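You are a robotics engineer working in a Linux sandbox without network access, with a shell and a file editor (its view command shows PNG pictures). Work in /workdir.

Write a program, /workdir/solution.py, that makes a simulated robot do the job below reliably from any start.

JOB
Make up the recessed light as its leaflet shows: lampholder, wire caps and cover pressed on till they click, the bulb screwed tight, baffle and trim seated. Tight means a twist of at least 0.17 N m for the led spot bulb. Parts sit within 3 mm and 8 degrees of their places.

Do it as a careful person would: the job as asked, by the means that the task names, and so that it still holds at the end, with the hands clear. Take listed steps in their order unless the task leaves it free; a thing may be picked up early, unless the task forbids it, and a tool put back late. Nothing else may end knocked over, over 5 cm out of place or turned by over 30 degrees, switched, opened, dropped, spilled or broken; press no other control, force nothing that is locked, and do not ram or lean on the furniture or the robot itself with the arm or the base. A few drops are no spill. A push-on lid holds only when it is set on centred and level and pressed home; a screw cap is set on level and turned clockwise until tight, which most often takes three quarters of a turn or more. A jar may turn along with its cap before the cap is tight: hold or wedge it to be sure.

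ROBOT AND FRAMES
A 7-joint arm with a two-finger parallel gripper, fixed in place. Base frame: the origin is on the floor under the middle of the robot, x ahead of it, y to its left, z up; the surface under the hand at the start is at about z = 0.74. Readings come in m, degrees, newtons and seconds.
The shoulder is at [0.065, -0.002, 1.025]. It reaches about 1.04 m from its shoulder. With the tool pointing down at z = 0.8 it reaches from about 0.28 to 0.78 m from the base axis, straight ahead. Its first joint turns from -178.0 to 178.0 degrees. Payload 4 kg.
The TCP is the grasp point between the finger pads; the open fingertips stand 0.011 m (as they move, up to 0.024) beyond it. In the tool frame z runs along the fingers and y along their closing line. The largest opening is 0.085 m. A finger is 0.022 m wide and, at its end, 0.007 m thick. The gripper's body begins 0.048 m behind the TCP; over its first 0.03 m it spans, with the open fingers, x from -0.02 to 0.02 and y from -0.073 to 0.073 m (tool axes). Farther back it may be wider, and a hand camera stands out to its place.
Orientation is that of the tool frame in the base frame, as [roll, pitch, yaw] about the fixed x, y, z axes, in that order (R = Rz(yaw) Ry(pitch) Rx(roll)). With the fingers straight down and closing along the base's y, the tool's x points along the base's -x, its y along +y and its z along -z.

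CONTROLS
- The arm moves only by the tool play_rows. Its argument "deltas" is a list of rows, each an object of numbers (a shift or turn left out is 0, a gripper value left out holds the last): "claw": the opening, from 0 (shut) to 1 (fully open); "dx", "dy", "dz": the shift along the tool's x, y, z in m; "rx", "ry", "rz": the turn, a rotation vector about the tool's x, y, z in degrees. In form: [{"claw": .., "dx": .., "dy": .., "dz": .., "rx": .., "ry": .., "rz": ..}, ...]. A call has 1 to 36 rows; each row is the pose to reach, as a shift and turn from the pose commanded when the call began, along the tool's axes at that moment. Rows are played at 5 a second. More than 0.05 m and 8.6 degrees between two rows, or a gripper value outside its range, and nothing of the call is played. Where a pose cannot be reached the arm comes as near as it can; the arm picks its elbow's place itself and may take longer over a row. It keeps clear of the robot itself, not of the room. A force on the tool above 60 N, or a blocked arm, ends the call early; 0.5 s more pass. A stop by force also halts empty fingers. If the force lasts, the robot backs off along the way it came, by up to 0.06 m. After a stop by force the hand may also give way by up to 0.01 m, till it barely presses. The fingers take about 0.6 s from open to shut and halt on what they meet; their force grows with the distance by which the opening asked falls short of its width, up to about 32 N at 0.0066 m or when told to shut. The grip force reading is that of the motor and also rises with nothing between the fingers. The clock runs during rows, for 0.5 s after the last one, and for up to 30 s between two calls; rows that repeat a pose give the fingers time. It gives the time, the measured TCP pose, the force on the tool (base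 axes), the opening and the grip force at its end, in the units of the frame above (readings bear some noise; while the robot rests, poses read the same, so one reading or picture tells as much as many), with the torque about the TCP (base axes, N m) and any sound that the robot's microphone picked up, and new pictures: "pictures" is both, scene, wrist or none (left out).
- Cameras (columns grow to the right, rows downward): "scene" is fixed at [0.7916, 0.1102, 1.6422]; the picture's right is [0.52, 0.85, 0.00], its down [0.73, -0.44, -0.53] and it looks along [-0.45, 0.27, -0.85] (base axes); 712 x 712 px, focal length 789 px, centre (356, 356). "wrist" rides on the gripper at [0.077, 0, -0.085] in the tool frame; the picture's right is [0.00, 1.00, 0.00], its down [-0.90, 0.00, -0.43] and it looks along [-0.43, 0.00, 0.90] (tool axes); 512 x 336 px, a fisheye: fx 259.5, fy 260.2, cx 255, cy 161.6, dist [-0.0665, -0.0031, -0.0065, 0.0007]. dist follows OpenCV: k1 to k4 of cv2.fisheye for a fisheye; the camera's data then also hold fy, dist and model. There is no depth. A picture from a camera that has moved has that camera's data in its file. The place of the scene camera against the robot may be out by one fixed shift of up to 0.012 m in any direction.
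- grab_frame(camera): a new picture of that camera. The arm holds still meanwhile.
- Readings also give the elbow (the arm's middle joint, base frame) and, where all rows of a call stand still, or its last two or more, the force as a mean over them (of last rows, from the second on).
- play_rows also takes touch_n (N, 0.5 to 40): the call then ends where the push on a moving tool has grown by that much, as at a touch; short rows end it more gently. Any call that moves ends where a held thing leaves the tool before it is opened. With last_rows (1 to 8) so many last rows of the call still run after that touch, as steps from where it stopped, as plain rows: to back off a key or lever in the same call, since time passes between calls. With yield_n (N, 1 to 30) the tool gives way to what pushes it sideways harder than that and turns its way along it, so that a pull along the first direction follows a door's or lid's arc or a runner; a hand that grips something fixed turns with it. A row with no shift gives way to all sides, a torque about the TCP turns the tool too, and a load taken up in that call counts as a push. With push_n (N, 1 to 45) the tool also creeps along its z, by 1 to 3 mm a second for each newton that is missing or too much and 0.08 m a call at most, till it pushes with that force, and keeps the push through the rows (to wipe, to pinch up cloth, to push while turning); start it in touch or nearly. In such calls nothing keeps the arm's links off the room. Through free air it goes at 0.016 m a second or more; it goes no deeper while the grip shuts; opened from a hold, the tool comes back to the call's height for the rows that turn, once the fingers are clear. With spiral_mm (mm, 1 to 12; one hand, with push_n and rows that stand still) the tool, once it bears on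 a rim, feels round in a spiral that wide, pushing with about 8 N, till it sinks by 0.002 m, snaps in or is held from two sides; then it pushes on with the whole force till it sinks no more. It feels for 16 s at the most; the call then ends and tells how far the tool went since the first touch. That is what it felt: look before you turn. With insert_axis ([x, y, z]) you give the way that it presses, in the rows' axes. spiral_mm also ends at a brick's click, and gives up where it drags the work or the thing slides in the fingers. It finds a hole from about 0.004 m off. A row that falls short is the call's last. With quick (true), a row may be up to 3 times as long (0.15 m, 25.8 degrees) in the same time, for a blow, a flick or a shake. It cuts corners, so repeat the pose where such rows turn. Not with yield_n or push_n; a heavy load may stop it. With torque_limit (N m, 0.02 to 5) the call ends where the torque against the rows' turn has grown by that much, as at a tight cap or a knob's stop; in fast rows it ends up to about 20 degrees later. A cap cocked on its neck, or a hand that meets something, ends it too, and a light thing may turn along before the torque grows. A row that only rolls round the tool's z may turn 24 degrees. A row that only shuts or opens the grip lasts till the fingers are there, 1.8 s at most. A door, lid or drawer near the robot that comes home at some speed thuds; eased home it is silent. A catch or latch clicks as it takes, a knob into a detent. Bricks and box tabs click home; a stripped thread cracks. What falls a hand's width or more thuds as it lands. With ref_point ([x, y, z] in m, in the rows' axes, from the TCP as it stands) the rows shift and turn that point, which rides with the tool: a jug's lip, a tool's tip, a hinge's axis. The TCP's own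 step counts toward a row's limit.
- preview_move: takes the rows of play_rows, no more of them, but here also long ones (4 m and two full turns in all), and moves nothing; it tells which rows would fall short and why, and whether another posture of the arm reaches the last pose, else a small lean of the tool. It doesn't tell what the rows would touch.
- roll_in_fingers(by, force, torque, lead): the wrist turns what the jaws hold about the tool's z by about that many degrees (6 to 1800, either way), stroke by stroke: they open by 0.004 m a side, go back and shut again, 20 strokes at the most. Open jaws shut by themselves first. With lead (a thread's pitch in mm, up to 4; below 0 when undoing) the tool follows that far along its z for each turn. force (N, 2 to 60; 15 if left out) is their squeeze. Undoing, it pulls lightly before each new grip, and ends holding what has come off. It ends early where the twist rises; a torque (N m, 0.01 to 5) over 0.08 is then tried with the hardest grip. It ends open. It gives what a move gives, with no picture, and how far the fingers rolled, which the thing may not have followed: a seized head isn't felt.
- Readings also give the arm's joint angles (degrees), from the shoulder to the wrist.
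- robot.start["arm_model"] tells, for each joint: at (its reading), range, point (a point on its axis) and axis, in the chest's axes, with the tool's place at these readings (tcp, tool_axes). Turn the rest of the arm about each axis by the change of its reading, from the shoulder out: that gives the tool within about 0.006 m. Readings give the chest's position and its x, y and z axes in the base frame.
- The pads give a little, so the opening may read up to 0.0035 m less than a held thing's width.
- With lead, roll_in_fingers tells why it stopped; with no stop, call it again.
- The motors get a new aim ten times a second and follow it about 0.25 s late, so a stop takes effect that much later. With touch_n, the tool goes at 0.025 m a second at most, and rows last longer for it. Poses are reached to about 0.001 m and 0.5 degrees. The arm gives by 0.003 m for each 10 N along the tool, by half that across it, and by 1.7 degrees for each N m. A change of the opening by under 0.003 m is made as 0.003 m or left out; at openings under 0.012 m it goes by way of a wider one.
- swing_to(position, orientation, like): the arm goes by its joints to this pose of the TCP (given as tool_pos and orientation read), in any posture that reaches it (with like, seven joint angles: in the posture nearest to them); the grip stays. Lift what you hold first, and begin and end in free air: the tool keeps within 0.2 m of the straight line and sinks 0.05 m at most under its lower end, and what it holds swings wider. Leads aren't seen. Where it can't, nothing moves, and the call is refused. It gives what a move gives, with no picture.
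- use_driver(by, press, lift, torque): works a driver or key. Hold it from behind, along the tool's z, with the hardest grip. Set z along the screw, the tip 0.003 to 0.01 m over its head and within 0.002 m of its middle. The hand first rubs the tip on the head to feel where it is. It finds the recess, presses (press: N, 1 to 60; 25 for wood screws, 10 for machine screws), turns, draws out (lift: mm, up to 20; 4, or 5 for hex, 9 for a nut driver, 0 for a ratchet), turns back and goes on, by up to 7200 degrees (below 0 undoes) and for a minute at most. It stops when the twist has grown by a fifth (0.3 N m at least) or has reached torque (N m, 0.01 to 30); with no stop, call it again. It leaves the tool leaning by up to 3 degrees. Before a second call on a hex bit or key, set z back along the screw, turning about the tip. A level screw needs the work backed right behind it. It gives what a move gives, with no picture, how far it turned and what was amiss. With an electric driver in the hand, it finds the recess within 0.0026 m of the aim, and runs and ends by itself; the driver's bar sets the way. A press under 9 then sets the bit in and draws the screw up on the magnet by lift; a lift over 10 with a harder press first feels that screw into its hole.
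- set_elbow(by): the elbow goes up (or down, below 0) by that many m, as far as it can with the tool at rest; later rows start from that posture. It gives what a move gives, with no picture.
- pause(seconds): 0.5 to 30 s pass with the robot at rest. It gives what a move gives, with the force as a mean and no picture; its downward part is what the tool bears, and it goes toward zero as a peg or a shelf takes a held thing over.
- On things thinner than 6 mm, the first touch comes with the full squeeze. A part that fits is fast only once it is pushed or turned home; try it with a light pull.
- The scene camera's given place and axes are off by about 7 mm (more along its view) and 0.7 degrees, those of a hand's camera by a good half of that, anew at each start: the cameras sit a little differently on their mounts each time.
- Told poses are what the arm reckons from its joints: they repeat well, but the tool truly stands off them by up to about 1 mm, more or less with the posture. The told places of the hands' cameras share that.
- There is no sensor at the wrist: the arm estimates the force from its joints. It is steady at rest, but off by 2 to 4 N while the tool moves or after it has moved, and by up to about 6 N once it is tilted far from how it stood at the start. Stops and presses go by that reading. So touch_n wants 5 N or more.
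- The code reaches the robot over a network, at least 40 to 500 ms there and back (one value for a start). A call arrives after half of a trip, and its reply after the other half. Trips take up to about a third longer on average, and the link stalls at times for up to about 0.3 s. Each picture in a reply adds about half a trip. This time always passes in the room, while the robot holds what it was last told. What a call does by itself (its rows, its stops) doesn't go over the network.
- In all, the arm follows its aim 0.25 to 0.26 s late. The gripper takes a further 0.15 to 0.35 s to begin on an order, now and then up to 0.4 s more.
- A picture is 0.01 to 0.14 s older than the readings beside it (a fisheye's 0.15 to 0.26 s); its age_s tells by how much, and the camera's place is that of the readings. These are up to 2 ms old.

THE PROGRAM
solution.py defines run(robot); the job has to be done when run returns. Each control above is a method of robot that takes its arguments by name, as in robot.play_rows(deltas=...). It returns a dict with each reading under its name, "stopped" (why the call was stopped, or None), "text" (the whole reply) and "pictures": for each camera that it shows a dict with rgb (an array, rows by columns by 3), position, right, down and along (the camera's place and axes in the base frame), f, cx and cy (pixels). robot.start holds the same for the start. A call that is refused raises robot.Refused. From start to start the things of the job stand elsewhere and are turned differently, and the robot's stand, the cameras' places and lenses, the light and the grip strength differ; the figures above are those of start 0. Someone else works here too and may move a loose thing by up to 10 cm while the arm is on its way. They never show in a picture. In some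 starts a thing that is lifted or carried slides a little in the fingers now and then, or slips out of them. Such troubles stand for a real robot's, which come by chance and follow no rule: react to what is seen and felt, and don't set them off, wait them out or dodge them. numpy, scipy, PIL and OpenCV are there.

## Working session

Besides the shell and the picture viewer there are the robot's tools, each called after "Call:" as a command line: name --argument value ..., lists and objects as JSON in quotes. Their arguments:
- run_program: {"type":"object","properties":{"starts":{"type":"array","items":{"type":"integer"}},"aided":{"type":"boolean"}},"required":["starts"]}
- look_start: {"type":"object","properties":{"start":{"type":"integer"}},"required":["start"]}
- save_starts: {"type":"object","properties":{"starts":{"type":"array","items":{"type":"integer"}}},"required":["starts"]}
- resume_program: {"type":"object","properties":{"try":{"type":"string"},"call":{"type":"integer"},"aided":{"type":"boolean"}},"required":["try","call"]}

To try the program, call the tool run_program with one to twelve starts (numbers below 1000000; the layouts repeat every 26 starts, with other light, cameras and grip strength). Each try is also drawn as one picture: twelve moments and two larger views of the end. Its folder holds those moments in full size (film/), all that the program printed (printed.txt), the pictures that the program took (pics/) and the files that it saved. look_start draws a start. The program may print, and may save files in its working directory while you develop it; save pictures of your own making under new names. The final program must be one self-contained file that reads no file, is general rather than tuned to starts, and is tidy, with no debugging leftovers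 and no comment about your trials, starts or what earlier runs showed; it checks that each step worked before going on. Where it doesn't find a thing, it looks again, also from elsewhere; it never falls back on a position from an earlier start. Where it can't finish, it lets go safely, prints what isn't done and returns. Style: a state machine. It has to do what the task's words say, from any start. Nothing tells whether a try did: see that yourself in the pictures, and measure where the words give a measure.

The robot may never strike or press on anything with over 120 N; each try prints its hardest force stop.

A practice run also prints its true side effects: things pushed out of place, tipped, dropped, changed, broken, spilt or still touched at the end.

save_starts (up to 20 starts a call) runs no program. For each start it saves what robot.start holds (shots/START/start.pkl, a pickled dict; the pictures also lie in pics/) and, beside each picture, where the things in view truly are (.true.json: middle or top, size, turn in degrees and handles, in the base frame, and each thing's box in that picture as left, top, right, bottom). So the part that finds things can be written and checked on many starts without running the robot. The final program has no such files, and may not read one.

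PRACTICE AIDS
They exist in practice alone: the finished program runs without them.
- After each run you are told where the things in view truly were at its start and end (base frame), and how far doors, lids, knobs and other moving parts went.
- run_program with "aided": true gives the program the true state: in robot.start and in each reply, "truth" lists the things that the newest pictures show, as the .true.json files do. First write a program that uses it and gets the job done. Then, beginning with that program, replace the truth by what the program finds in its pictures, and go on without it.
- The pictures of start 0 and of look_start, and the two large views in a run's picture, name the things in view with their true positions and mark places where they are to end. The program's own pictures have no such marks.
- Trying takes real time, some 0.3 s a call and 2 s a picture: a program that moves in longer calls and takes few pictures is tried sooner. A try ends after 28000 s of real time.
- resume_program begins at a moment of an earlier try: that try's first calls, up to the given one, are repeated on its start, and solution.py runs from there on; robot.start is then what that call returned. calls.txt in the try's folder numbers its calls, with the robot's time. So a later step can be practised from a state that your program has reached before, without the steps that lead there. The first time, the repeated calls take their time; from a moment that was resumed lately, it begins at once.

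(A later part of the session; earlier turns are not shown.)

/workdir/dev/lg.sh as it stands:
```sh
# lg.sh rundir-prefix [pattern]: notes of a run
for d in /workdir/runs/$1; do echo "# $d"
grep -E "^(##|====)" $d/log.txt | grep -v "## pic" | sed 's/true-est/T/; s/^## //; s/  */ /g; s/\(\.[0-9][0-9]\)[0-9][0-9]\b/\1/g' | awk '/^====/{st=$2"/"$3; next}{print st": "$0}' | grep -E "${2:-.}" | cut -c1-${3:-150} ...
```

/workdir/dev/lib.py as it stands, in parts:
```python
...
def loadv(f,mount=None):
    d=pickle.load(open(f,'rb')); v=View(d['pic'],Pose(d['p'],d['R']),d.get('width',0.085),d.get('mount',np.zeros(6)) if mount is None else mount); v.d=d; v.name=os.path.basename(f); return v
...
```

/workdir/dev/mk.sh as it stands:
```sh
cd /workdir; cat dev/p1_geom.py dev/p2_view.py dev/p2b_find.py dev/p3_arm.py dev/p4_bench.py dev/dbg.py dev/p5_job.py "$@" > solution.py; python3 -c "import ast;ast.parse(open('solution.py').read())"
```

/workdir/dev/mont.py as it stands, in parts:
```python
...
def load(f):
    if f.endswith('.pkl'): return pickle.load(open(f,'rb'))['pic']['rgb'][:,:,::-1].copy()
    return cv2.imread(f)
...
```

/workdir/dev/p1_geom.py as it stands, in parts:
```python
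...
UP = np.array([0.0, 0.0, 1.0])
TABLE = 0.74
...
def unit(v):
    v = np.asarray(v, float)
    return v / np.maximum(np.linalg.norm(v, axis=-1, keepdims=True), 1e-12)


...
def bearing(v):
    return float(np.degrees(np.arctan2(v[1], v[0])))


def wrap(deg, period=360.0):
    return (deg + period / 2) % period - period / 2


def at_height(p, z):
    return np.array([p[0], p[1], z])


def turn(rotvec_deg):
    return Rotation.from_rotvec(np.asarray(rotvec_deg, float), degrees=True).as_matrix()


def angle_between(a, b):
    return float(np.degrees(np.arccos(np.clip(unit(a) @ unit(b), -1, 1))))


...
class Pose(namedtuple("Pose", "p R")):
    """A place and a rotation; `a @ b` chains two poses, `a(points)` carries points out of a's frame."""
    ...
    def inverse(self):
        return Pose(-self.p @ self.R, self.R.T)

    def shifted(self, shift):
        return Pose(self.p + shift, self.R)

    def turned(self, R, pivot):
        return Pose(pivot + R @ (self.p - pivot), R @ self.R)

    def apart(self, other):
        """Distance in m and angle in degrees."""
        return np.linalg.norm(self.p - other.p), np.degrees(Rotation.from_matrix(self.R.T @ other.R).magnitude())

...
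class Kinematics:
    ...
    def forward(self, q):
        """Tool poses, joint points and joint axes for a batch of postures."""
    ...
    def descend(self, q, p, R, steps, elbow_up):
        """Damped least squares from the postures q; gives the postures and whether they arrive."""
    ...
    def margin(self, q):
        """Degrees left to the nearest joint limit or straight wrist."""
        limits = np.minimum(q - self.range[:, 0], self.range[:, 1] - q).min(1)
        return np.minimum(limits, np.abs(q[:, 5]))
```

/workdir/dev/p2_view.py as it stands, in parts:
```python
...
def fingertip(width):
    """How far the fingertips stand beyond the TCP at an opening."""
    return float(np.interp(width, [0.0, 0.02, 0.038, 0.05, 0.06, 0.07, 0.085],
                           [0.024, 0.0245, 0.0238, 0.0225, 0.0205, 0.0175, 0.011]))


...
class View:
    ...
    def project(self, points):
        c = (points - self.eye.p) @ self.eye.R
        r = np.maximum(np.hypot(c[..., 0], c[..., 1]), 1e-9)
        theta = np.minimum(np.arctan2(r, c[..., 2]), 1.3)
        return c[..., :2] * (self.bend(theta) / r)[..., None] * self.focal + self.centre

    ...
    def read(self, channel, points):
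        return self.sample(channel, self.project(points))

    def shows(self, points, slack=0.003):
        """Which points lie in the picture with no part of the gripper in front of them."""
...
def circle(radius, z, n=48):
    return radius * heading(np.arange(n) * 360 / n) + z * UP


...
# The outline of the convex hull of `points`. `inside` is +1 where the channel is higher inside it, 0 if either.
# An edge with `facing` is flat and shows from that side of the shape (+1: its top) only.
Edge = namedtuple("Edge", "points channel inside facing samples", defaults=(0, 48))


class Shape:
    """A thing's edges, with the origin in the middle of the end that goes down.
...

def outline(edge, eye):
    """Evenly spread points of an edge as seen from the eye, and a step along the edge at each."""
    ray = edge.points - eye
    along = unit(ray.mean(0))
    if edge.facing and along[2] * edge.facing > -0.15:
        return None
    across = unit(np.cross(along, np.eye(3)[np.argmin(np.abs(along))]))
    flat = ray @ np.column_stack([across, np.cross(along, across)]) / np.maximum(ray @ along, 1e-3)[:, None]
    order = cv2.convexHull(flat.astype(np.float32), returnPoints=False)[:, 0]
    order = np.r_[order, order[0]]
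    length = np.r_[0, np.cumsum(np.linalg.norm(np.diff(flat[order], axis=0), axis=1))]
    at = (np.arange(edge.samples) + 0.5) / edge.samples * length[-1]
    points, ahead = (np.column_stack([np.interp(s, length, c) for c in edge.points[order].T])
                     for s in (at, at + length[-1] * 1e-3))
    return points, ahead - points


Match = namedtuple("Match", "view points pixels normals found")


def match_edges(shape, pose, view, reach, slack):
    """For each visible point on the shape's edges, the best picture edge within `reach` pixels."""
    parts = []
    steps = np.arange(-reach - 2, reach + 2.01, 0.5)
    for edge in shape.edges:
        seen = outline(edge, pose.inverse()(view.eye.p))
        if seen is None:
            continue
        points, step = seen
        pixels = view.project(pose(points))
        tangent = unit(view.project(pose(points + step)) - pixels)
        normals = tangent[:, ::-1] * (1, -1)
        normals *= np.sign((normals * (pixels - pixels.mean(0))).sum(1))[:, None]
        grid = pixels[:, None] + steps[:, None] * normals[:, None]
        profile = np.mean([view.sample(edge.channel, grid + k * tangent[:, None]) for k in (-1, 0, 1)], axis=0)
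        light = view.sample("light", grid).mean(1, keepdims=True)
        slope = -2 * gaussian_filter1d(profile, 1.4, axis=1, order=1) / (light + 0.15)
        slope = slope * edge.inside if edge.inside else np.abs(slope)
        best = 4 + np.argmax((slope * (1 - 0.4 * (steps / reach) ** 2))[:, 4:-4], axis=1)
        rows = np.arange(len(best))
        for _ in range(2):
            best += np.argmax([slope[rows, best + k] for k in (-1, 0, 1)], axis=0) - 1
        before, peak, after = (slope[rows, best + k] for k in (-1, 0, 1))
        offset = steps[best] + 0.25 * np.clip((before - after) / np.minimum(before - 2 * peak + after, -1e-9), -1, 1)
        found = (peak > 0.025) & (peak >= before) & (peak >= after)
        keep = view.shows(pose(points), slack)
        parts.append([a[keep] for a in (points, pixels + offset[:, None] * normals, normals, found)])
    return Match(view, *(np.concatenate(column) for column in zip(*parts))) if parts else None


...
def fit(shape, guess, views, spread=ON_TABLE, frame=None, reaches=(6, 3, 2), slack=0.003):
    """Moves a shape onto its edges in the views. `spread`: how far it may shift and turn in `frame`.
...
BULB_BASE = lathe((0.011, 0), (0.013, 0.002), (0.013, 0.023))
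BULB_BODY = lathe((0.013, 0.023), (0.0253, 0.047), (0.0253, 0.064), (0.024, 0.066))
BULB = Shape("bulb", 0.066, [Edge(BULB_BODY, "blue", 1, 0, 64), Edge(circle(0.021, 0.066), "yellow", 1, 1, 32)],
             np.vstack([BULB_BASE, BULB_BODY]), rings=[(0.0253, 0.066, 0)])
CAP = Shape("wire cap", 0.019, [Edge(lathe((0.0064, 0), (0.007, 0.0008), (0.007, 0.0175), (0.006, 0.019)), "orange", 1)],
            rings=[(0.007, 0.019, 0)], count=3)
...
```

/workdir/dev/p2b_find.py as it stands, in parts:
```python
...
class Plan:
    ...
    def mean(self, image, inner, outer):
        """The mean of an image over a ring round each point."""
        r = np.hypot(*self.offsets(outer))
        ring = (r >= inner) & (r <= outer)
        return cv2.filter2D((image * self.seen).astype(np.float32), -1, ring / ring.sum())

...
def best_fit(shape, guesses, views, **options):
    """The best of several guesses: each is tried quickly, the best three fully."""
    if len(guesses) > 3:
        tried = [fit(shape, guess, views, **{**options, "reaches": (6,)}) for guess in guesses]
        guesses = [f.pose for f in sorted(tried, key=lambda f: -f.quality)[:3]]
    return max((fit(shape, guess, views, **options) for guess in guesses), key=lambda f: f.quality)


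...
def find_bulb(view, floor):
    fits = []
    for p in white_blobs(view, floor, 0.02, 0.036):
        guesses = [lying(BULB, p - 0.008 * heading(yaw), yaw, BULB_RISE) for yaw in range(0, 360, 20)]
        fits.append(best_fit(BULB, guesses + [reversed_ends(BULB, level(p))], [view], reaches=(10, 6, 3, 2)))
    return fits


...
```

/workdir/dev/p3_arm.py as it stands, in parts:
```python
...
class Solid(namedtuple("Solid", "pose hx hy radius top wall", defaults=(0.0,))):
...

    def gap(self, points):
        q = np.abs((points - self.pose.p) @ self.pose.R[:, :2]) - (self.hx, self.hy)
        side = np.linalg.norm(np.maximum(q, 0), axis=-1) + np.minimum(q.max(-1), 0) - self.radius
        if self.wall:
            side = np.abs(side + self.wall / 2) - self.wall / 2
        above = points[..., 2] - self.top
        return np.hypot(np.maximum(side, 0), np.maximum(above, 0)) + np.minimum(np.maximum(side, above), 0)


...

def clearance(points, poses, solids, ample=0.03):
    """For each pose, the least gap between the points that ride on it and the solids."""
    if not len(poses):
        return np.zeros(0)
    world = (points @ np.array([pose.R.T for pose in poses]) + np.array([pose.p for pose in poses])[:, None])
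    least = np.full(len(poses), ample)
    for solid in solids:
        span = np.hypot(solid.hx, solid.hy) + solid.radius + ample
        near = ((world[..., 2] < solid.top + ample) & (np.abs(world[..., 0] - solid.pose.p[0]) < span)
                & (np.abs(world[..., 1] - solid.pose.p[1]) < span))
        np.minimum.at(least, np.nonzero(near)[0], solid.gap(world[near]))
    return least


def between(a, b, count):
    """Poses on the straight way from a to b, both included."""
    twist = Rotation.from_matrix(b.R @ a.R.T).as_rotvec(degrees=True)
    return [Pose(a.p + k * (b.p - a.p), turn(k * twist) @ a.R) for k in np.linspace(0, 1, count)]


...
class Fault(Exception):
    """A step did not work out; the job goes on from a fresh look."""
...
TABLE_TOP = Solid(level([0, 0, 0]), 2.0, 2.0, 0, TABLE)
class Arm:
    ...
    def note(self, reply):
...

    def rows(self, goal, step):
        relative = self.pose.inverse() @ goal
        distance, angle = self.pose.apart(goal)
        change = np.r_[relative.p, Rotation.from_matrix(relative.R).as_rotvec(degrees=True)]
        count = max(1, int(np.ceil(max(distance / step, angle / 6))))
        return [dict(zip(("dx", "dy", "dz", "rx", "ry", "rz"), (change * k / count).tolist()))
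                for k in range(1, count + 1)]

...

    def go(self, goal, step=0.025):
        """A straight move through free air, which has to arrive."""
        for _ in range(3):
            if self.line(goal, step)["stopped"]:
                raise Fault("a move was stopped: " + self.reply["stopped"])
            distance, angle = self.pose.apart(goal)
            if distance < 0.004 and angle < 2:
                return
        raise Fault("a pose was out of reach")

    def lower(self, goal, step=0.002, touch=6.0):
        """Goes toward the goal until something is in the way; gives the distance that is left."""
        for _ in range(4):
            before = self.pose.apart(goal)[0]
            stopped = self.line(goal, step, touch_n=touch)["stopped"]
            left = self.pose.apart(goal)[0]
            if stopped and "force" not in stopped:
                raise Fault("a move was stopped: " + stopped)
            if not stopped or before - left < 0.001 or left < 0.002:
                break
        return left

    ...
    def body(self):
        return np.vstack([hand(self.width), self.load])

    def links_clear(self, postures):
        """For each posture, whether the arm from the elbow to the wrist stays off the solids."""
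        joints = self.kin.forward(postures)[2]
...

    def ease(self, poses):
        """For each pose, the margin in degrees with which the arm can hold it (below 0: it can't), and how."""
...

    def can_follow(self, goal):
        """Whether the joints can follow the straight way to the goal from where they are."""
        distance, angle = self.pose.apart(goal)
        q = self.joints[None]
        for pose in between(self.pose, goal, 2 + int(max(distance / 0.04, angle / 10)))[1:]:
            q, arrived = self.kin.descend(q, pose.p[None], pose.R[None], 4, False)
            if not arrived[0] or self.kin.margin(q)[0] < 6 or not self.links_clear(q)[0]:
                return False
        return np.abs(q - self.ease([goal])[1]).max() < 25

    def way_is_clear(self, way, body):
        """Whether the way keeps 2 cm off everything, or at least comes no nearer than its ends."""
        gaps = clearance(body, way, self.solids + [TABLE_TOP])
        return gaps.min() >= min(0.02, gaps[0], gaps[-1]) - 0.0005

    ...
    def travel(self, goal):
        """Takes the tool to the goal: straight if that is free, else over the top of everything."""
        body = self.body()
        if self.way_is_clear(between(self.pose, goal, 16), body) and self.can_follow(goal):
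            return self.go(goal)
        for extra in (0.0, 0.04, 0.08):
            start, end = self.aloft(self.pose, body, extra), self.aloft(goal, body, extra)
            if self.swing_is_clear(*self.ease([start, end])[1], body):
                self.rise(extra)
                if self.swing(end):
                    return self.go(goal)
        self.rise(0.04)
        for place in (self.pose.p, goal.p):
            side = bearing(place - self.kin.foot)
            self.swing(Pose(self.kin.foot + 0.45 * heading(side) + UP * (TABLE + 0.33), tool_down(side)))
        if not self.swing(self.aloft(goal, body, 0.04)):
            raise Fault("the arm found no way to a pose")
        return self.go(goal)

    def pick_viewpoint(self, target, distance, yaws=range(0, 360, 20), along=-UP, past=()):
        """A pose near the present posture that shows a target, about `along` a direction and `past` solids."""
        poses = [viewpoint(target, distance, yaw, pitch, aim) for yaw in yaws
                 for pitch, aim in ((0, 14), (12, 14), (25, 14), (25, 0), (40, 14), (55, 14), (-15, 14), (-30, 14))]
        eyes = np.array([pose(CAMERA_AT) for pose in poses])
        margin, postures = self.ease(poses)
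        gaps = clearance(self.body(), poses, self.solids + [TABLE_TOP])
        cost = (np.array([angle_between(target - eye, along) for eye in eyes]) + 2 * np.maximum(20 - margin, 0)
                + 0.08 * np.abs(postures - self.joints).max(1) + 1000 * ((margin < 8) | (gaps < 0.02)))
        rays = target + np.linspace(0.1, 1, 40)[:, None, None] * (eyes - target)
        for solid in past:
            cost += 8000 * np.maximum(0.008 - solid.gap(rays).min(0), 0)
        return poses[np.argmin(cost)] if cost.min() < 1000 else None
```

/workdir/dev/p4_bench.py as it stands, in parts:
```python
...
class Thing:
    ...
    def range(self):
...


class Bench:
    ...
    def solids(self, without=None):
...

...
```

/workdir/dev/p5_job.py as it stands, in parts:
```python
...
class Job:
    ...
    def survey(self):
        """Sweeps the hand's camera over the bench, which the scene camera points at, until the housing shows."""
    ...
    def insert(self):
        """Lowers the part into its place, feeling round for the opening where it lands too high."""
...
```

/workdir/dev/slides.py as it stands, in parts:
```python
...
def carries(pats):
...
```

View /tmp/m.png

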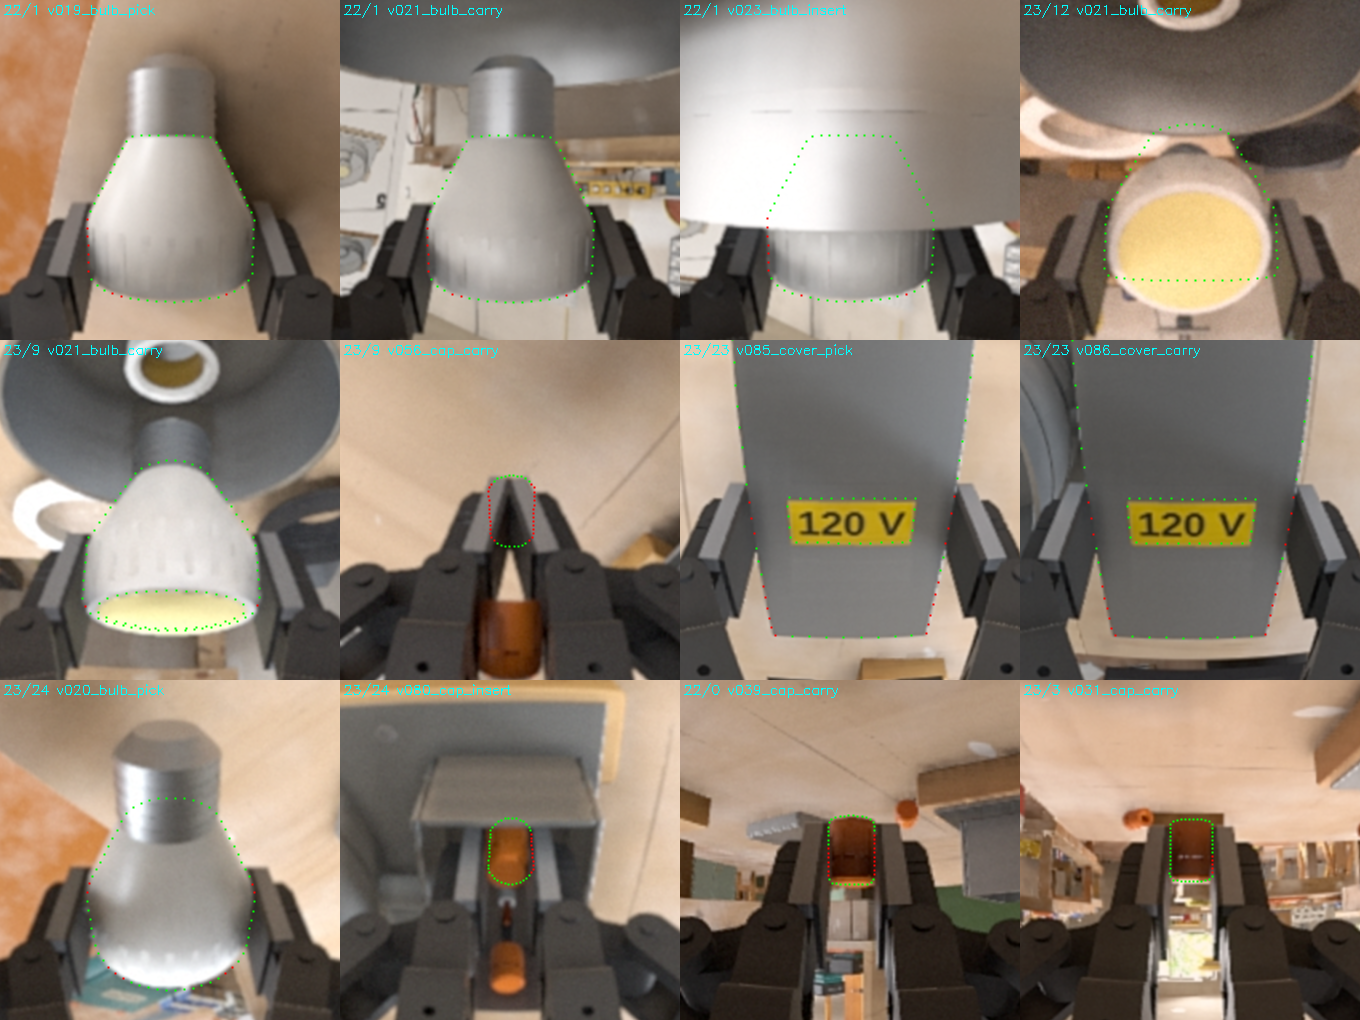

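```bash
cd /workdir; sh dev/lg.sh "023_start24" "^cap/(insert|press)" 130 | head -40; grep -n "snap\|click" runs/023_start24/log.txt | cut -c1-60,200-330; awk '/==== cap insert/{n++} n==3' runs/023_start24/log.txt | head -34 | grep -v "## pic" | sed 's/| q: \[[^]]*\]//; s/| torque: \[[^]]*\]//' | cut -c1-170
```

```text
# /workdir/runs/023_start24
cap/insert: grip q 0.95 moved [ 1.39 -0.48 -1.59] 2.90 T [-0.4 0.7 0.5] tilt 1/0.4 dyaw 129
cap/insert: slid 2.2 mm 2.9 deg T [-0.8 -0.4 -1. ] tilt 1/2.8 dyaw 129
cap/insert: grip q 0.91 moved [-0.08 0.43 0.39] 0.60 T [-0.6 -0.1 -1.2] tilt 2/0.2 dyaw 129
cap/insert: landed 1.90
cap/insert: pushed 0.60
cap/insert: grip q 1.00 moved [-0.375 0.05 0.43] 1.19 T [-0.9 -0.2 -0.6] tilt 3/0.1 dyaw 129
cap/press: proud -0.80 1
cap/insert: grip q 0.87 moved [ 0.55 0.51 -1.20] 1.28 T [-1.3 0.2 1.5] tilt 1/0.2 dyaw 51
cap/insert: slid 1.4 mm 1.3 deg T [-2. 0.3 0.4] tilt 1/1.5 dyaw 51
cap/insert: grip q 0.87 moved [ 0.02 -0.03 0.21 ] 0.62 T [-1.3 0.5 -0.4] tilt 1/0.5 dyaw 51
cap/insert: landed 1.31
cap/insert: pushed 0.32
cap/insert: grip q 0.79 moved [-4.26 0.03 3.46] 7.54 T [-2.2 -0.1 -0.3] tilt 0/0.1 dyaw 51
cap/press: proud -0.80 1
cap/insert: grip q 0.91 moved [-0.45 0.269 -0.33] 0.10 T [-1.1 1.5 -1.6] tilt 3/0.2 dyaw 91
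cap/insert: landed 2.75
cap/insert: pushed 2.35
cap/insert: grip q 0.91 moved [-1.58 -0.00 0.66] 1.80 T [-1.3 1.6 -1.4] tilt 2/0.4 dyaw 91
cap/press: proud 0.10 0
cap/press: pressed 20 -0.70 0
cap/press: pressed 32 -2.60 1
cap/press: !! FAULT the wire cap did not click home
73:t: 105.2 | p: [0.5544 0.2561 0.8236] | o: [-180.0 -0.1 -4
315:t: 518.0 | p: [0.6133 0.1475 0.8119] | o: [-179.5 2.9 44
457:t: 714.3 | p: [0.6596 0.194 0.8105] | o: [-179.8 4.0 44.
570:t: 854.2 | p: [0.639 0.1719 0.8209] | o: [-179.4 -0.3 -4
574:## !! FAULT the wire cap did not click home
==== cap insert
t: 828.3 | p: [0.6363 0.1704 0.8275] | o: [-179.5 2.8 -45.2] | force: [0.0 1.4 -0.4]  | width: 0.0139 
## grip q 0.9167 moved [-0.4504  0.269  -0.3386] 0.1026 true-est [-1.1  1.5 -1.6] tilt 3/0.2 dyaw 91
t: 832.3 | p: [0.6361 0.1694 0.8137] | o: [-179.6 2.7 -45.2] | force: [0.9 -0.4 1.5]  | width: 0.0139  | stopped in row 13: TOUCH
## landed 2.7509
t: 834.4 | p: [0.6364 0.1694 0.8133] | o: [-179.4 2.5 -45.2] | force: [-1.6 -1.9 13.5]  | width: 0.0139 
## pushed 2.3505
## grip q 0.9167 moved [-1.5862 -0.0057  0.6676] 1.8066 true-est [-1.3  1.6 -1.4] tilt 2/0.4 dyaw 91
t: 836.9 | p: [0.6372 0.1694 0.8132] | o: [-179.5 2.4 -45.1] | force: [0.0 0.8 -0.1]  | width: 0.018 
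t: 838.9 | p: [0.6353 0.1701 0.8489] | o: [-179.7 3.1 -44.7] | force: [0.6 -0.1 -1.1]  | width: 0.018 
t: 840.0 | p: [0.6379 0.1697 0.8588] | o: [-179.4 2.4 -45.1] | force: [0.3 0.8 -2.0]  | width: 0.018 
==== cap press
t: 841.2 | p: [0.6366 0.1699 0.8532] | o: [180.0 -0.1 -45.1] | force: [0.8 1.5 -1.6]  | width: 0.018 
t: 842.8 | p: [0.6357 0.1697 0.8532] | o: [179.9 0.0 -45.1] | force: [1.2 1.4 -1.6]  | width: 0.0 
t: 844.1 | p: [0.636 0.1701 0.8387] | o: [179.9 0.0 -45.1] | force: [0.2 1.7 -0.7]  | width: 0.0 
t: 847.1 | p: [0.6364 0.1705 0.8238] | o: [179.9 0.0 -45.1] | force: [0.0 0.4 0.8]  | width: 0.0  | stopped in row 11: TOUCH
t: 848.6 | p: [0.6368 0.1707 0.8236] | o: [180.0 -0.1 -45.1] | force: [-2.5 -0.3 7.9]  | width: 0.0 
## proud 0.1000 0
t: 851.4 | p: [0.6377 0.1708 0.8228] | o: [-179.8 -0.2 -45.1] | force: [-5.2 -1.0 20.3]  | width: 0.0 
## pressed 20 -0.7000 0
t: 854.2 | p: [0.639 0.1719 0.8209] | o: [-179.4 -0.3 -45.2] | force: [-9.1 -2.1 32.8]  | width: 0.0  | heard: snap
## pressed 32 -2.6000 1
t: 856.1 | p: [0.6339 0.1693 0.8459] | o: [179.5 0.2 -45.2] | force: [-0.4 0.9 -1.3]  | width: 0.0 
t: 857.7 | p: [0.6361 0.1701 0.8688] | o: [180.0 -0.1 -44.8] | force: [0.3 0.7 -2.3]  | width: 0.0 
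## !! FAULT the wire cap did not click home
==== cap recover
t: 859.1 | p: [0.6361 0.1702 0.8988] | o: [180.0 -0.1 -44.8] | force: [-0.4 0.9 -1.1]  | width: 0.0 
==== cap locate
t: 861.0 | p: [0.6362 0.1701 0.8987] | o: [180.0 -0.1 -44.8] | force: [-0.3 1.0 -0.9]  | width: 0.0853 
t: 868.1 | p: [0.6064 0.1196 0.8883] | o: [180.0 -11.8 59.7] | force: [1.1 1.7 -1.2]  | width: 0.0853 
t: 869.5 | p: [0.6066 0.1191 0.8402] | o: [179.8 -12.1 60.3] | force: [1.4 0.7 -1.0]  | width: 0.0853 
```

```bash
cd /workdir; cat runs/02[23]*/log.txt | grep -o "heard: [a-z ,]*" | sed 's/ t$//' | sort | uniq -c; sh dev/lg.sh "02[23]*" "(landed|pushed|spiralled|proud|pressed)" | awk '/^#/{next} {split($1,a,"/"); k=a[1]" "a[2]" "$2; if($2=="pressed"){k=k" "$3" c"$5; v=$4} else v=$3; s[k]=s[k]" "sprintf("%.1f",v)} END{for(k in s) print k":"s[k]}' | sort | cut -c1-220
```

```text
     35 heard: snap
      1 heard: thud
      6 heard: thud 
      1 heard: thud thud
      1 heard: thud thud thud
      1 heard: thud thud thud 
baffle insert: landed: 1.0 0.2 -3.8
baffle insert: pushed: 1.0 -0.0 -4.3
bulb insert: landed: 1.7 4.9 -3.8 4.9 1.7 8.0 1.1 3.9 6.4 1.2
bulb insert: pushed: 1.7 1.2 -12.0 4.9 1.7 7.2 1.1 0.5 6.1 1.1
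bulb insert: spiralled: 1.0 2.6 0.6
bulb screw: proud: -0.6 -0.8 -0.5 -0.4 -0.6 -1.0 -1.5 -0.8 -0.7
bulb set_down: landed: 0.2
cap insert: landed: 0.8 0.3 0.7 0.7 1.7 1.9 1.1 1.0 -1.4 0.7 1.0 0.6 0.5 0.8 1.9 1.3 2.8 1.7 0.8 2.3 1.9 1.0
cap insert: pushed: 0.5 0.2 0.3 0.6 1.5 1.6 1.0 0.9 -2.4 0.6 0.8 0.4 0.3 0.5 0.6 0.3 2.4 0.4 0.6 1.6 0.8 0.8
cap press: pressed 20 c0: 0.3 0.2 0.1 0.2 0.3 0.5 0.0 -0.7 -0.2
cap press: pressed 20 c1: -0.6 -0.6 -1.0 -0.7 -0.7 -0.6 -1.3 -0.7
cap press: pressed 32 c1: -0.7 -0.9 -1.0 -0.9 -0.9 -0.7 -0.8 -2.6 -1.9
cap press: proud: 0.9 0.9 0.6 0.5 0.4 0.5 0.6 0.6 -0.3 0.8 0.6 0.7 0.7 0.4 -0.8 -0.8 0.1 -1.4 -0.4 0.6 -0.5 0.4
cap set_down: landed: 0.0 0.9 -0.1 0.9 0.7 -0.3 -0.7 -0.0 -0.4 -0.1 -1.1 -0.3 -1.1 1.5 -0.4 -0.3 -0.3 -0.0 -1.0 -0.1 -0.6 1.6 0.5 1.3 1.8 -0.2 -0.9 -0.1 -0.6 -0.6 2.0 0.5 -0.4 -0.1 -1.3 0.2 -2.0 0.1 -0.2 2.3 0.6 -3.7 -0.
cover insert: landed: 1.0 5.6 7.7 6.3 10.5
cover insert: pushed: 0.7 4.8 7.2 1.0 1.2
cover insert: spiralled: -3.3 1.0
cover press: pressed 20 c0: 0.3 4.3 4.7
cover press: pressed 20 c1: -0.9 -0.5
cover press: pressed 32 c0: 4.3 4.4
cover press: pressed 32 c1: -0.7
cover press: pressed 45 c0: 4.2 4.2
cover press: proud: 0.6 0.4 0.6 4.6 4.9
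lampholder insert: landed: 1.3 1.5 1.5 0.4 0.5 0.3 0.3 -0.4 -0.6 1.4
lampholder insert: pushed: 1.1 1.3 1.2 0.2 0.2 -0.1 0.1 -1.0 -1.1 1.6
lampholder press: pressed 20 c1: -0.2 -0.6 -0.5 -0.6 -0.4 -0.2 -0.7 -1.3 -1.0 -0.4
lampholder press: proud: 0.8 0.5 0.7 0.9 0.9 0.8 0.3 -0.2 0.5 0.8
trim insert: landed: 0.1 -0.1 7.1
trim insert: pushed: 0.1 -1.6 7.3
trim insert: spiralled: 1.2
```

```bash
cd /workdir; python3 - <<'E'
import re
p='dev/p2_view.py'; s=open(p).read()
s=s.replace('''# An edge with `facing` is flat and shows from that side of the shape (+1: its top) only.
Edge = namedtuple("Edge", "points channel inside facing samples", defaults=(0, 48))''',
'''# An edge with `facing` is flat and shows from that side of the shape (+1: its top) only.
# Where it runs into the outline of the points `joins`, it is left out.
Edge = namedtuple("Edge", "points channel inside facing samples joins", defaults=(0, 48, None))''')
old=s[s.index('def outline(edge, eye):'):s.index('Match = namedtuple')]
new='''def outline(edge, eye):
    """Evenly spread points of an edge as seen from the eye, and a step along the edge at each."""
    along = unit(edge.points.mean(0) - eye)
    if edge.facing and along[2] * edge.facing > -0.15:
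        return None
    across = unit(np.cross(along, np.eye(3)[np.argmin(np.abs(along))]))
    plane = np.column_stack([across, np.cross(along, across)])

    def flatten(points):
        return ((points - eye) @ plane / np.maximum((points - eye) @ along, 1e-3)[:, None]).astype(np.float32)

    flat = flatten(edge.points)
    order = cv2.convexHull(flat, returnPoints=False)[:, 0]
    order = np.r_[order, order[0]]
    length = np.r_[0, np.cumsum(np.linalg.norm(np.diff(flat[order], axis=0), axis=1))]
    at = (np.arange(edge.samples) + 0.5) / edge.samples * length[-1]
    points, ahead = (np.column_stack([np.interp(s, length, c) for c in edge.points[order].T])
                     for s in (at, at + length[-1] * 1e-3))
    if edge.joins is not None:
        other = cv2.convexHull(flatten(edge.joins))
        free = np.array([cv2.pointPolygonTest(other, tuple(p), True) < -0.004 for p in flatten(points)])
        points, ahead = points[free], ahead[free]
    return (points, ahead - points) if len(points) > 3 else None


'''
s=s.replace(old,new)
s=s.replace("normals *= np.sign((normals * (pixels - pixels.mean(0))).sum(1))[:, None]","normals *= np.sign((normals * (pixels - view.project(pose(edge.points.mean(0))))).sum(1))[:, None]")
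open(p,'w').write(s)
E
cat > dev/ev5.py <<'E'
import sys; sys.path.insert(0,'/workdir/dev')
from slides import *
def frame_of(v):
    y=v.tool.R[:,1]; z=unit(-UP+y[2]*y)
    return Pose(v.tool([0,0,fingertip(v.width)-0.006]),np.column_stack([np.cross(y,z),y,z]))
face=Edge(circle(0.021, 0.066), "yellow", 1, 1, 32)
def mk(ch,pol,ch2): return Shape('bulb',0.066,[Edge(BULB_BODY,ch,pol,0,64,BULB_BASE),Edge(BULB_BASE,ch2,0,0,40,BULB_BODY),face],np.vstack([BULB_BASE, BULB_BODY]), rings=[(0.0253, 0.066, 0)])
V={'old':BULB,'b1b':mk('blue',1,'blue'),'b0b':mk('blue',0,'blue'),'r0r':mk('red',0,'red'),'l0l':mk('light',0,'light')}
np.set_printoptions(precision=1,suppress=True)
C=[(d,c) for d,c in carries(['02[0-3]*']) if c[0][1]=='bulb']
for nm,sh in V.items():
  print(nm); E=[];Q=[];G=[]
  for d,c in C:
    vs=[loadv(x[0]) for x in c]; grip=Pose(*c[0][4]['grip'])
    r=fit(sh,vs[0].tool@grip,[vs[0]],(0.002,0.0007,0.002,1,2,1),frame_of(vs[0]),(4,3,2),0.001); seen=vs[0].tool.inverse()@r.pose
    for k in range(1,min(3,len(c))):
        v=vs[k]; F=frame_of(v); g=v.tool@seen
        f=fit(sh,g,[v],(0,0.0004,0.006,0,6,0),F,(10,6,3,2),0.001)
        gs=[g.turned(turn(F.R[:,1]*a),F.p).shifted(F.R@[x,0,z]) for a in range(-84,85,14) for x in (-0.008,0,0.008) for z in (-0.004,0.004,0.012)]
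        w=best_fit(sh,gs,[v],spread=(0.004,0.0007,0.004,2,6,2),frame=F,reaches=(10,6,3,2),slack=0.001)
        est=lambda P:v.tool@(v.tool.inverse()@P)@seen.inverse()@grip
        ang=lambda P:angle_between(P.axis,g.axis)
        err=(est(f.pose)(sh.middle)-c[k][3]['centre'])*1000; tl=angle_between(est(f.pose).axis,UP)-c[k][3]['tilt']
        if 'start12' in d and k==2: print('  big: narrow %.2f wide %.2f ang %.0f'%(f.quality,w.quality,ang(w.pose)),(est(w.pose)(sh.middle)-c[k][3]['centre'])*1000)
        else: E.append(np.r_[err,tl]); Q.append(f.quality); G.append((w.quality-f.quality) if ang(w.pose)>10 else -1)
  E=np.array(E); print('  rms',np.sqrt((E**2).mean(0)),'max',np.abs(E).max(0),'q %.2f %.2f %.2f'%tuple(np.percentile(Q,[0,10,50])),'false gain %.2f'%max(G))
E
time python3 dev/ev5.py
```

```text
old
  big: narrow 0.52 wide 0.96 ang 50 [-0.9  0.9  2.5]
  rms [1.  1.1 0.9 1.5] max [1.9 2.3 1.9 4.4] q 0.40 0.44 0.90 false gain 0.10
b1b
  big: narrow 0.31 wide 0.96 ang 50 [-0.7  0.7  2.4]
  rms [1.  1.  1.4 1.3] max [1.7 2.  3.3 3. ] q 0.31 0.49 0.76 false gain -0.01
b0b
  big: narrow 0.32 wide 0.98 ang 50 [-0.6  0.6  2.4]
  rms [1.  1.  1.7 1. ] max [1.8 2.  6.2 2.4] q 0.53 0.57 0.78 false gain 0.13
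r0r
  big: narrow 0.23 wide 0.94 ang 50 [-0.8  0.6  2.4]
  rms [1.1 1.  1.6 2. ] max [2.4 2.1 3.6 4.9] q 0.44 0.63 0.78 false gain 0.07
l0l
  big: narrow 0.30 wide 0.97 ang 50 [-0.8  0.6  2.4]
  rms [1.  1.  1.4 1.3] max [1.8 2.1 3.6 3.3] q 0.53 0.59 0.76 false gain 0.03
real	0m43.526s
user	0m42.815s
sys	0m0.521s
```

```bash
cd /workdir; cat dev/ev2.py | head -40; cat > dev/ev6.py <<'E'
import sys; sys.path.insert(0,'/workdir/dev')
from lib import *
import lib
face=Edge(circle(0.021, 0.066), "yellow", 1, 1, 32)
NEW=[Edge(BULB_BODY,'blue',1,0,64,BULB_BASE),Edge(BULB_BASE,'blue',0,0,40,BULB_BODY),face]
OLD=list(BULB.edges)
fs=sorted(glob.glob('/workdir/runs/02[0-3]*/v*bulb_locate.pkl')+glob.glob('/workdir/runs/02[0-3]*/v*bulb_measure.pkl')+glob.glob('/workdir/runs/02[1-3]*/v00[1-3]*survey.pkl'))
for nm,e in (('old',OLD),('new',NEW)):
    BULB.edges=e; R=[]
    for f in fs:
        v=loadv(f); T=[t for t in v.d['truth'] if 'bulb' in t['name'] and t['centre'][2]<0.78]
        if not T or not v.shows(np.array([T[0]['centre']]))[0]: continue
        F=find_bulb(v,TABLE); good=[x for x in F if np.linalg.norm(x.pose(BULB.middle)-T[0]['centre'])<0.02]
        b=max(good,key=lambda x:x.quality,default=None); bad=max([x.quality for x in F if not any(x is g for g in good)],default=0)
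        R.append(('survey' in f,b.quality if b else 0,np.linalg.norm(b.pose(BULB.middle)-T[0]['centre'])*1000 if b else np.nan,abs(wrap(bearing(b.pose.axis)-T[0]['yaw'],90)) if b else np.nan,bad))
    R=np.array(R)
    for s in (0,1):
        r=R[R[:,0]==s]; print(nm,'survey' if s else 'close',len(r),'q',np.percentile(r[:,1],[0,10,50]).round(2),'err',np.nanpercentile(r[:,2],[50,90,100]).round(1),'yaw',np.nanpercentile(r[:,3],[50,90,100]).round(1),'bad',np.percentile(r[:,4],[90,100]).round(2))
E
time python3 dev/ev6.py
```

```text
import sys; sys.path.insert(0,'/workdir/dev')
from lib import *
from multiprocessing import Pool
cv2.setNumThreads(1)
D=pickle.load(open('/workdir/dev/D.pkl','rb'))
KEY={'lampholder':'lampholder','bulb':'bulb','wire cap':'cap','cover':'cover','baffle':'baffle','trim':'ring','stand':'xx'}
def report(B,d):
    s=''
    for sh in FINDERS:
        T=[np.array(t['centre']) for t in d['truth'] if KEY[sh.name] in t['name']]
        L=B.loose(sh)
        if sh is STAND: T=[B.housing([0.315,-0.13,0.01])]
        for t in T:
            if not any(np.linalg.norm((x.middle-t)[:2])<0.008 for x in L): s+=f' MISS {sh.name}'
        for x in L:
            if not any(np.linalg.norm((x.middle-t)[:2])<0.008 for t in T): s+=f' GHOST {sh.name} {x.quality:.2f} {B.housing.inverse()(x.middle)[:2].round(2)}'
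    return s
def one(i):
    d=D[i]; H=Pose(*d['H'])
    V=[loadv(f,d['mount']) for f in sorted(glob.glob(d['dir']+'/v*.pkl'))]
    L=find_leaflet(V[:3],H); B=Bench(H,L)
    t=[t for t in d['truth'] if 'leaflet' in t['name']][0]
    s=f"{i} leaf {(L.inverse()(t['centre'])*1000).round()} {wrap(t['yaw']-bearing(L.R[:,0])):.0f}"
    for v in V[:7]: B.observe(v)
    B.mark_table()
    s+=' | 7:'+report(B,d)
    for v in V[7:]: B.observe(v)
    s+=' | all:'+report(B,d)
    ev=[]
    for x in B.loose(CAP):
        t=min([t for t in d['truth'] if 'cap' in t['name']],key=lambda t:np.linalg.norm(x.middle-t['centre']))
        if x.pose.axis@heading(t['yaw'])<0: x.pose=x.pose.turned(turn(UP*180),x.middle)
        ev.append(round(100*cap_sense(x.view,x.pose)))
    s+=f' sense {ev}'
    return s,(i,[(x.shape.name,x.pose.p,x.pose.R) for x in B.things],B.table_marks)
if __name__=='__main__':
    R=Pool(2).map(one,list(D))
    for s,_ in R: print(s)
    pickle.dump([r[1] for r in R],open('/workdir/dev/W.pkl','wb'))
old close 22 q [0.   0.47 0.98] err [ 1.4  2.3 17.1] yaw [ 5.7 25.  25.5] bad [0.38 0.4 ]
old survey 27 q [0.   0.   0.86] err [ 7.5 11.7 19. ] yaw [ 2.1 23.5 25. ] bad [0.6  0.66]
new close 22 q [0.   0.34 0.83] err [ 1.4  2.7 19.8] yaw [ 5.  25.1 38.5] bad [0.34 0.38]
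new survey 27 q [0.  0.  0.8] err [ 7.8 11.2 17.1] yaw [ 1.2 24.6 33.9] bad [0.55 0.57]
real	0m21.342s
user	0m21.247s
sys	0m0.311s
```

```bash
cd /workdir; python3 - <<'E'
p='dev/p2_view.py'; s=open(p).read()
s=s.replace('''BULB = Shape("bulb", 0.066, [Edge(BULB_BODY, "blue", 1, 0, 64), Edge(circle(0.021, 0.066), "yellow", 1, 1, 32)],
             np.vstack([BULB_BASE, BULB_BODY]), rings=[(0.0253, 0.066, 0)])
''','''BULB_FACE = Edge(circle(0.021, 0.066), "yellow", 1, 1, 32)
BULB = Shape("bulb", 0.066, [Edge(BULB_BODY, "blue", 1, 0, 64), BULB_FACE],
             np.vstack([BULB_BASE, BULB_BODY]), rings=[(0.0253, 0.066, 0)])
HELD_BULB = Shape("bulb", 0.066, [Edge(BULB_BODY, "light", 0, 0, 64, BULB_BASE),
                                  Edge(BULB_BASE, "light", 0, 0, 40, BULB_BODY), BULB_FACE], rings=BULB.rings)
''')
open(p,'w').write(s)

p='dev/p3_arm.py'; s=open(p).read()
s=s.replace('''    def gap(self, points):
        q = np.abs((points - self.pose.p) @ self.pose.R[:, :2]) - (self.hx, self.hy)
        side = np.linalg.norm(np.maximum(q, 0), axis=-1) + np.minimum(q.max(-1), 0) - self.radius
        if self.wall:
            side = np.abs(side + self.wall / 2) - self.wall / 2
        above = points[..., 2] - self.top
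        return np.hypot(np.maximum(side, 0), np.maximum(above, 0)) + np.minimum(np.maximum(side, above), 0)
''','''    def side(self, points):
        """How far points lie beside it, seen from above."""
        q = np.abs((points - self.pose.p) @ self.pose.R[:, :2]) - (self.hx, self.hy)
        side = np.linalg.norm(np.maximum(q, 0), axis=-1) + np.minimum(q.max(-1), 0) - self.radius
        return np.abs(side + self.wall / 2) - self.wall / 2 if self.wall else side

    def gap(self, points):
        side, above = self.side(points), points[..., 2] - self.top
        return np.hypot(np.maximum(side, 0), np.maximum(above, 0)) + np.minimum(np.maximum(side, above), 0)

    def near(self, points, margin):
        """A quick first test of which points may be within a margin of it."""
        span = np.hypot(self.hx, self.hy) + self.radius + margin
        return ((points[..., 2] < self.top + margin) & (np.abs(points[..., 0] - self.pose.p[0]) < span)
                & (np.abs(points[..., 1] - self.pose.p[1]) < span))
''')
old=s[s.index('def clearance('):s.index('def between(')]
new='''def ride(points, poses):
    return points @ np.array([pose.R.T for pose in poses]) + np.array([pose.p for pose in poses])[:, None]


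def clearance(points, poses, solids, ample=0.03):
    """For each pose, the least gap between the points that ride on it and the solids."""
    least = np.full(len(poses), ample)
    world = ride(points, poses) if len(poses) else None
    for solid in solids if len(poses) else ():
        near = solid.near(world, ample)
        np.minimum.at(least, np.nonzero(near)[0], solid.gap(world[near]))
    return least


def headroom(points, poses, solids, margin):
    """For each pose, how far it has to be raised for the points that ride on it to pass over the solids."""
    world, rise = ride(points, poses), np.zeros(len(poses))
    for solid in solids:
        near = solid.near(world, margin)
        needed = (solid.top + margin - world[near][:, 2]) * (solid.side(world[near]) < margin)
        np.maximum.at(rise, np.nonzero(near)[0], needed)
    return rise


'''
s=s.replace(old,new)
old=s[s.index('    def rows(self'):s.index('    def go(self')]
new='''    def follow(self, way, step=0.025, **options):
        """Goes through the poses in turn, `step` m a row at the most, unless something stops it."""
        stations = []
        for a, b in zip([self.pose] + way, way):
            distance, angle = a.apart(b)
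            stations += between(a, b, 2 + int(max(distance / step, angle / 6) * 0.999))[1:]
        for first in range(0, len(stations), 35):
            relative = [self.pose.inverse() @ pose for pose in stations[first:first + 35]]
            changes = [np.r_[pose.p, Rotation.from_matrix(pose.R).as_rotvec(degrees=True)] for pose in relative]
            rows = [dict(zip(("dx", "dy", "dz", "rx", "ry", "rz"), change.tolist())) for change in changes]
            if self.note(self.robot.play_rows(deltas=rows + rows[-1:], **options))["stopped"]:
                break
        return self.reply["stopped"]

    def line(self, goal, step=0.025, **options):
        """Goes straight to the goal; gives what stopped it. A part that was let go of is no reason to stop."""
        stopped = self.follow([goal], step, **options)
        if stopped and "left the tool" in stopped and not len(self.load):
            return self.follow([goal], step, **options)
        return stopped

'''
s=s.replace(old,new)
s=s.replace('''            if self.line(goal, step)["stopped"]:
                raise Fault("a move was stopped: " + self.reply["stopped"])''','''            if self.line(goal, step):
                raise Fault("a move was stopped: " + self.reply["stopped"])''')
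s=s.replace('''stopped = self.line(goal, step, touch_n=touch)["stopped"]''','''stopped = self.line(goal, step, touch_n=touch)''')
old=s[s.index('    def can_follow('):s.index('    def way_is_clear(')]
new='''    def can_follow(self, way):
        """Whether the joints can follow a way from where they are."""
        q = self.joints[None]
        for pose in way:
            q, arrived = self.kin.descend(q, pose.p[None], pose.R[None], 4, False)
            if not arrived[0] or self.kin.margin(q)[0] < 6 or not self.links_clear(q)[0]:
                return False
        return np.abs(q - self.ease(way[-1:])[1]).max() < 25

'''
s=s.replace(old,new)
s=s.replace('''        body = self.body()
        if self.way_is_clear(between(self.pose, goal, 16), body) and self.can_follow(goal):
            return self.go(goal)
''','''        body, straight = self.body(), between(self.pose, goal, 18)
        if self.way_is_clear(straight, body) and self.can_follow(straight):
            return self.go(goal)
''')
s=s.replace('''    def pick_viewpoint(''','''    def low_way(self, goal, bow):
        """A way to the goal, bowed sideways, that keeps the hand and its load just over what is under them."""
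        middle, posture = self.load.mean(0), self.ease([goal])[1][0]
        a, b = self.pose(middle), goal(middle)
        count = 2 + int(max((np.linalg.norm(b - a) + 2 * abs(bow)) / 0.015, np.abs(posture - self.joints).max() / 5))
        share = np.linspace(0, 1, count)[:, None]
        places = a + share * (b - a) + bow * np.sin(np.pi * share) * np.cross(UP, unit(at_height(b - a, 0)))
        turns = self.kin.forward(self.joints + share * (posture - self.joints))[1]
        way = [Pose(at_height(p - R @ middle, TABLE - 0.05), R) for p, R in zip(places, turns)]
        rise = headroom(self.body(), way, self.solids + [TABLE_TOP], 0.011)
        rise[0], rise[-1] = max(rise[0], self.pose.p[2] - way[0].p[2]), max(rise[-1], goal.p[2] - way[-1].p[2])
        steps_apart = np.abs(np.arange(count) - np.arange(count)[:, None])
        rise = (rise - 0.02 * np.maximum(steps_apart - 1, 0)).max(1)
        return [pose.shifted(UP * k) for pose, k in zip(way, rise)]

    def pick_viewpoint(''')
open(p,'w').write(s)
E
grep -n "\.line(" dev/p*.py
```

```text
dev/p3_arm.py:157:            if self.line(goal, step):
dev/p3_arm.py:168:            stopped = self.line(goal, step, touch_n=touch)
dev/p5_job.py:144:        self.arm.line(tool.shifted(-UP * 0.004), 0.002, touch_n=6)
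dev/p5_job.py:259:        self.arm.line(self.arm.pose.shifted(shift), 0.005, push_n=8, insert_axis=(-UP @ self.arm.pose.R).tolist())
dev/p5_job.py:312:        self.arm.line(self.tool_for(place).shifted(-UP * 0.004), 0.0015, touch_n=6)
dev/p5_job.py:324:            arm.line(self.tool_for(place).shifted(-UP * 0.004), 0.0015, touch_n=6)
```

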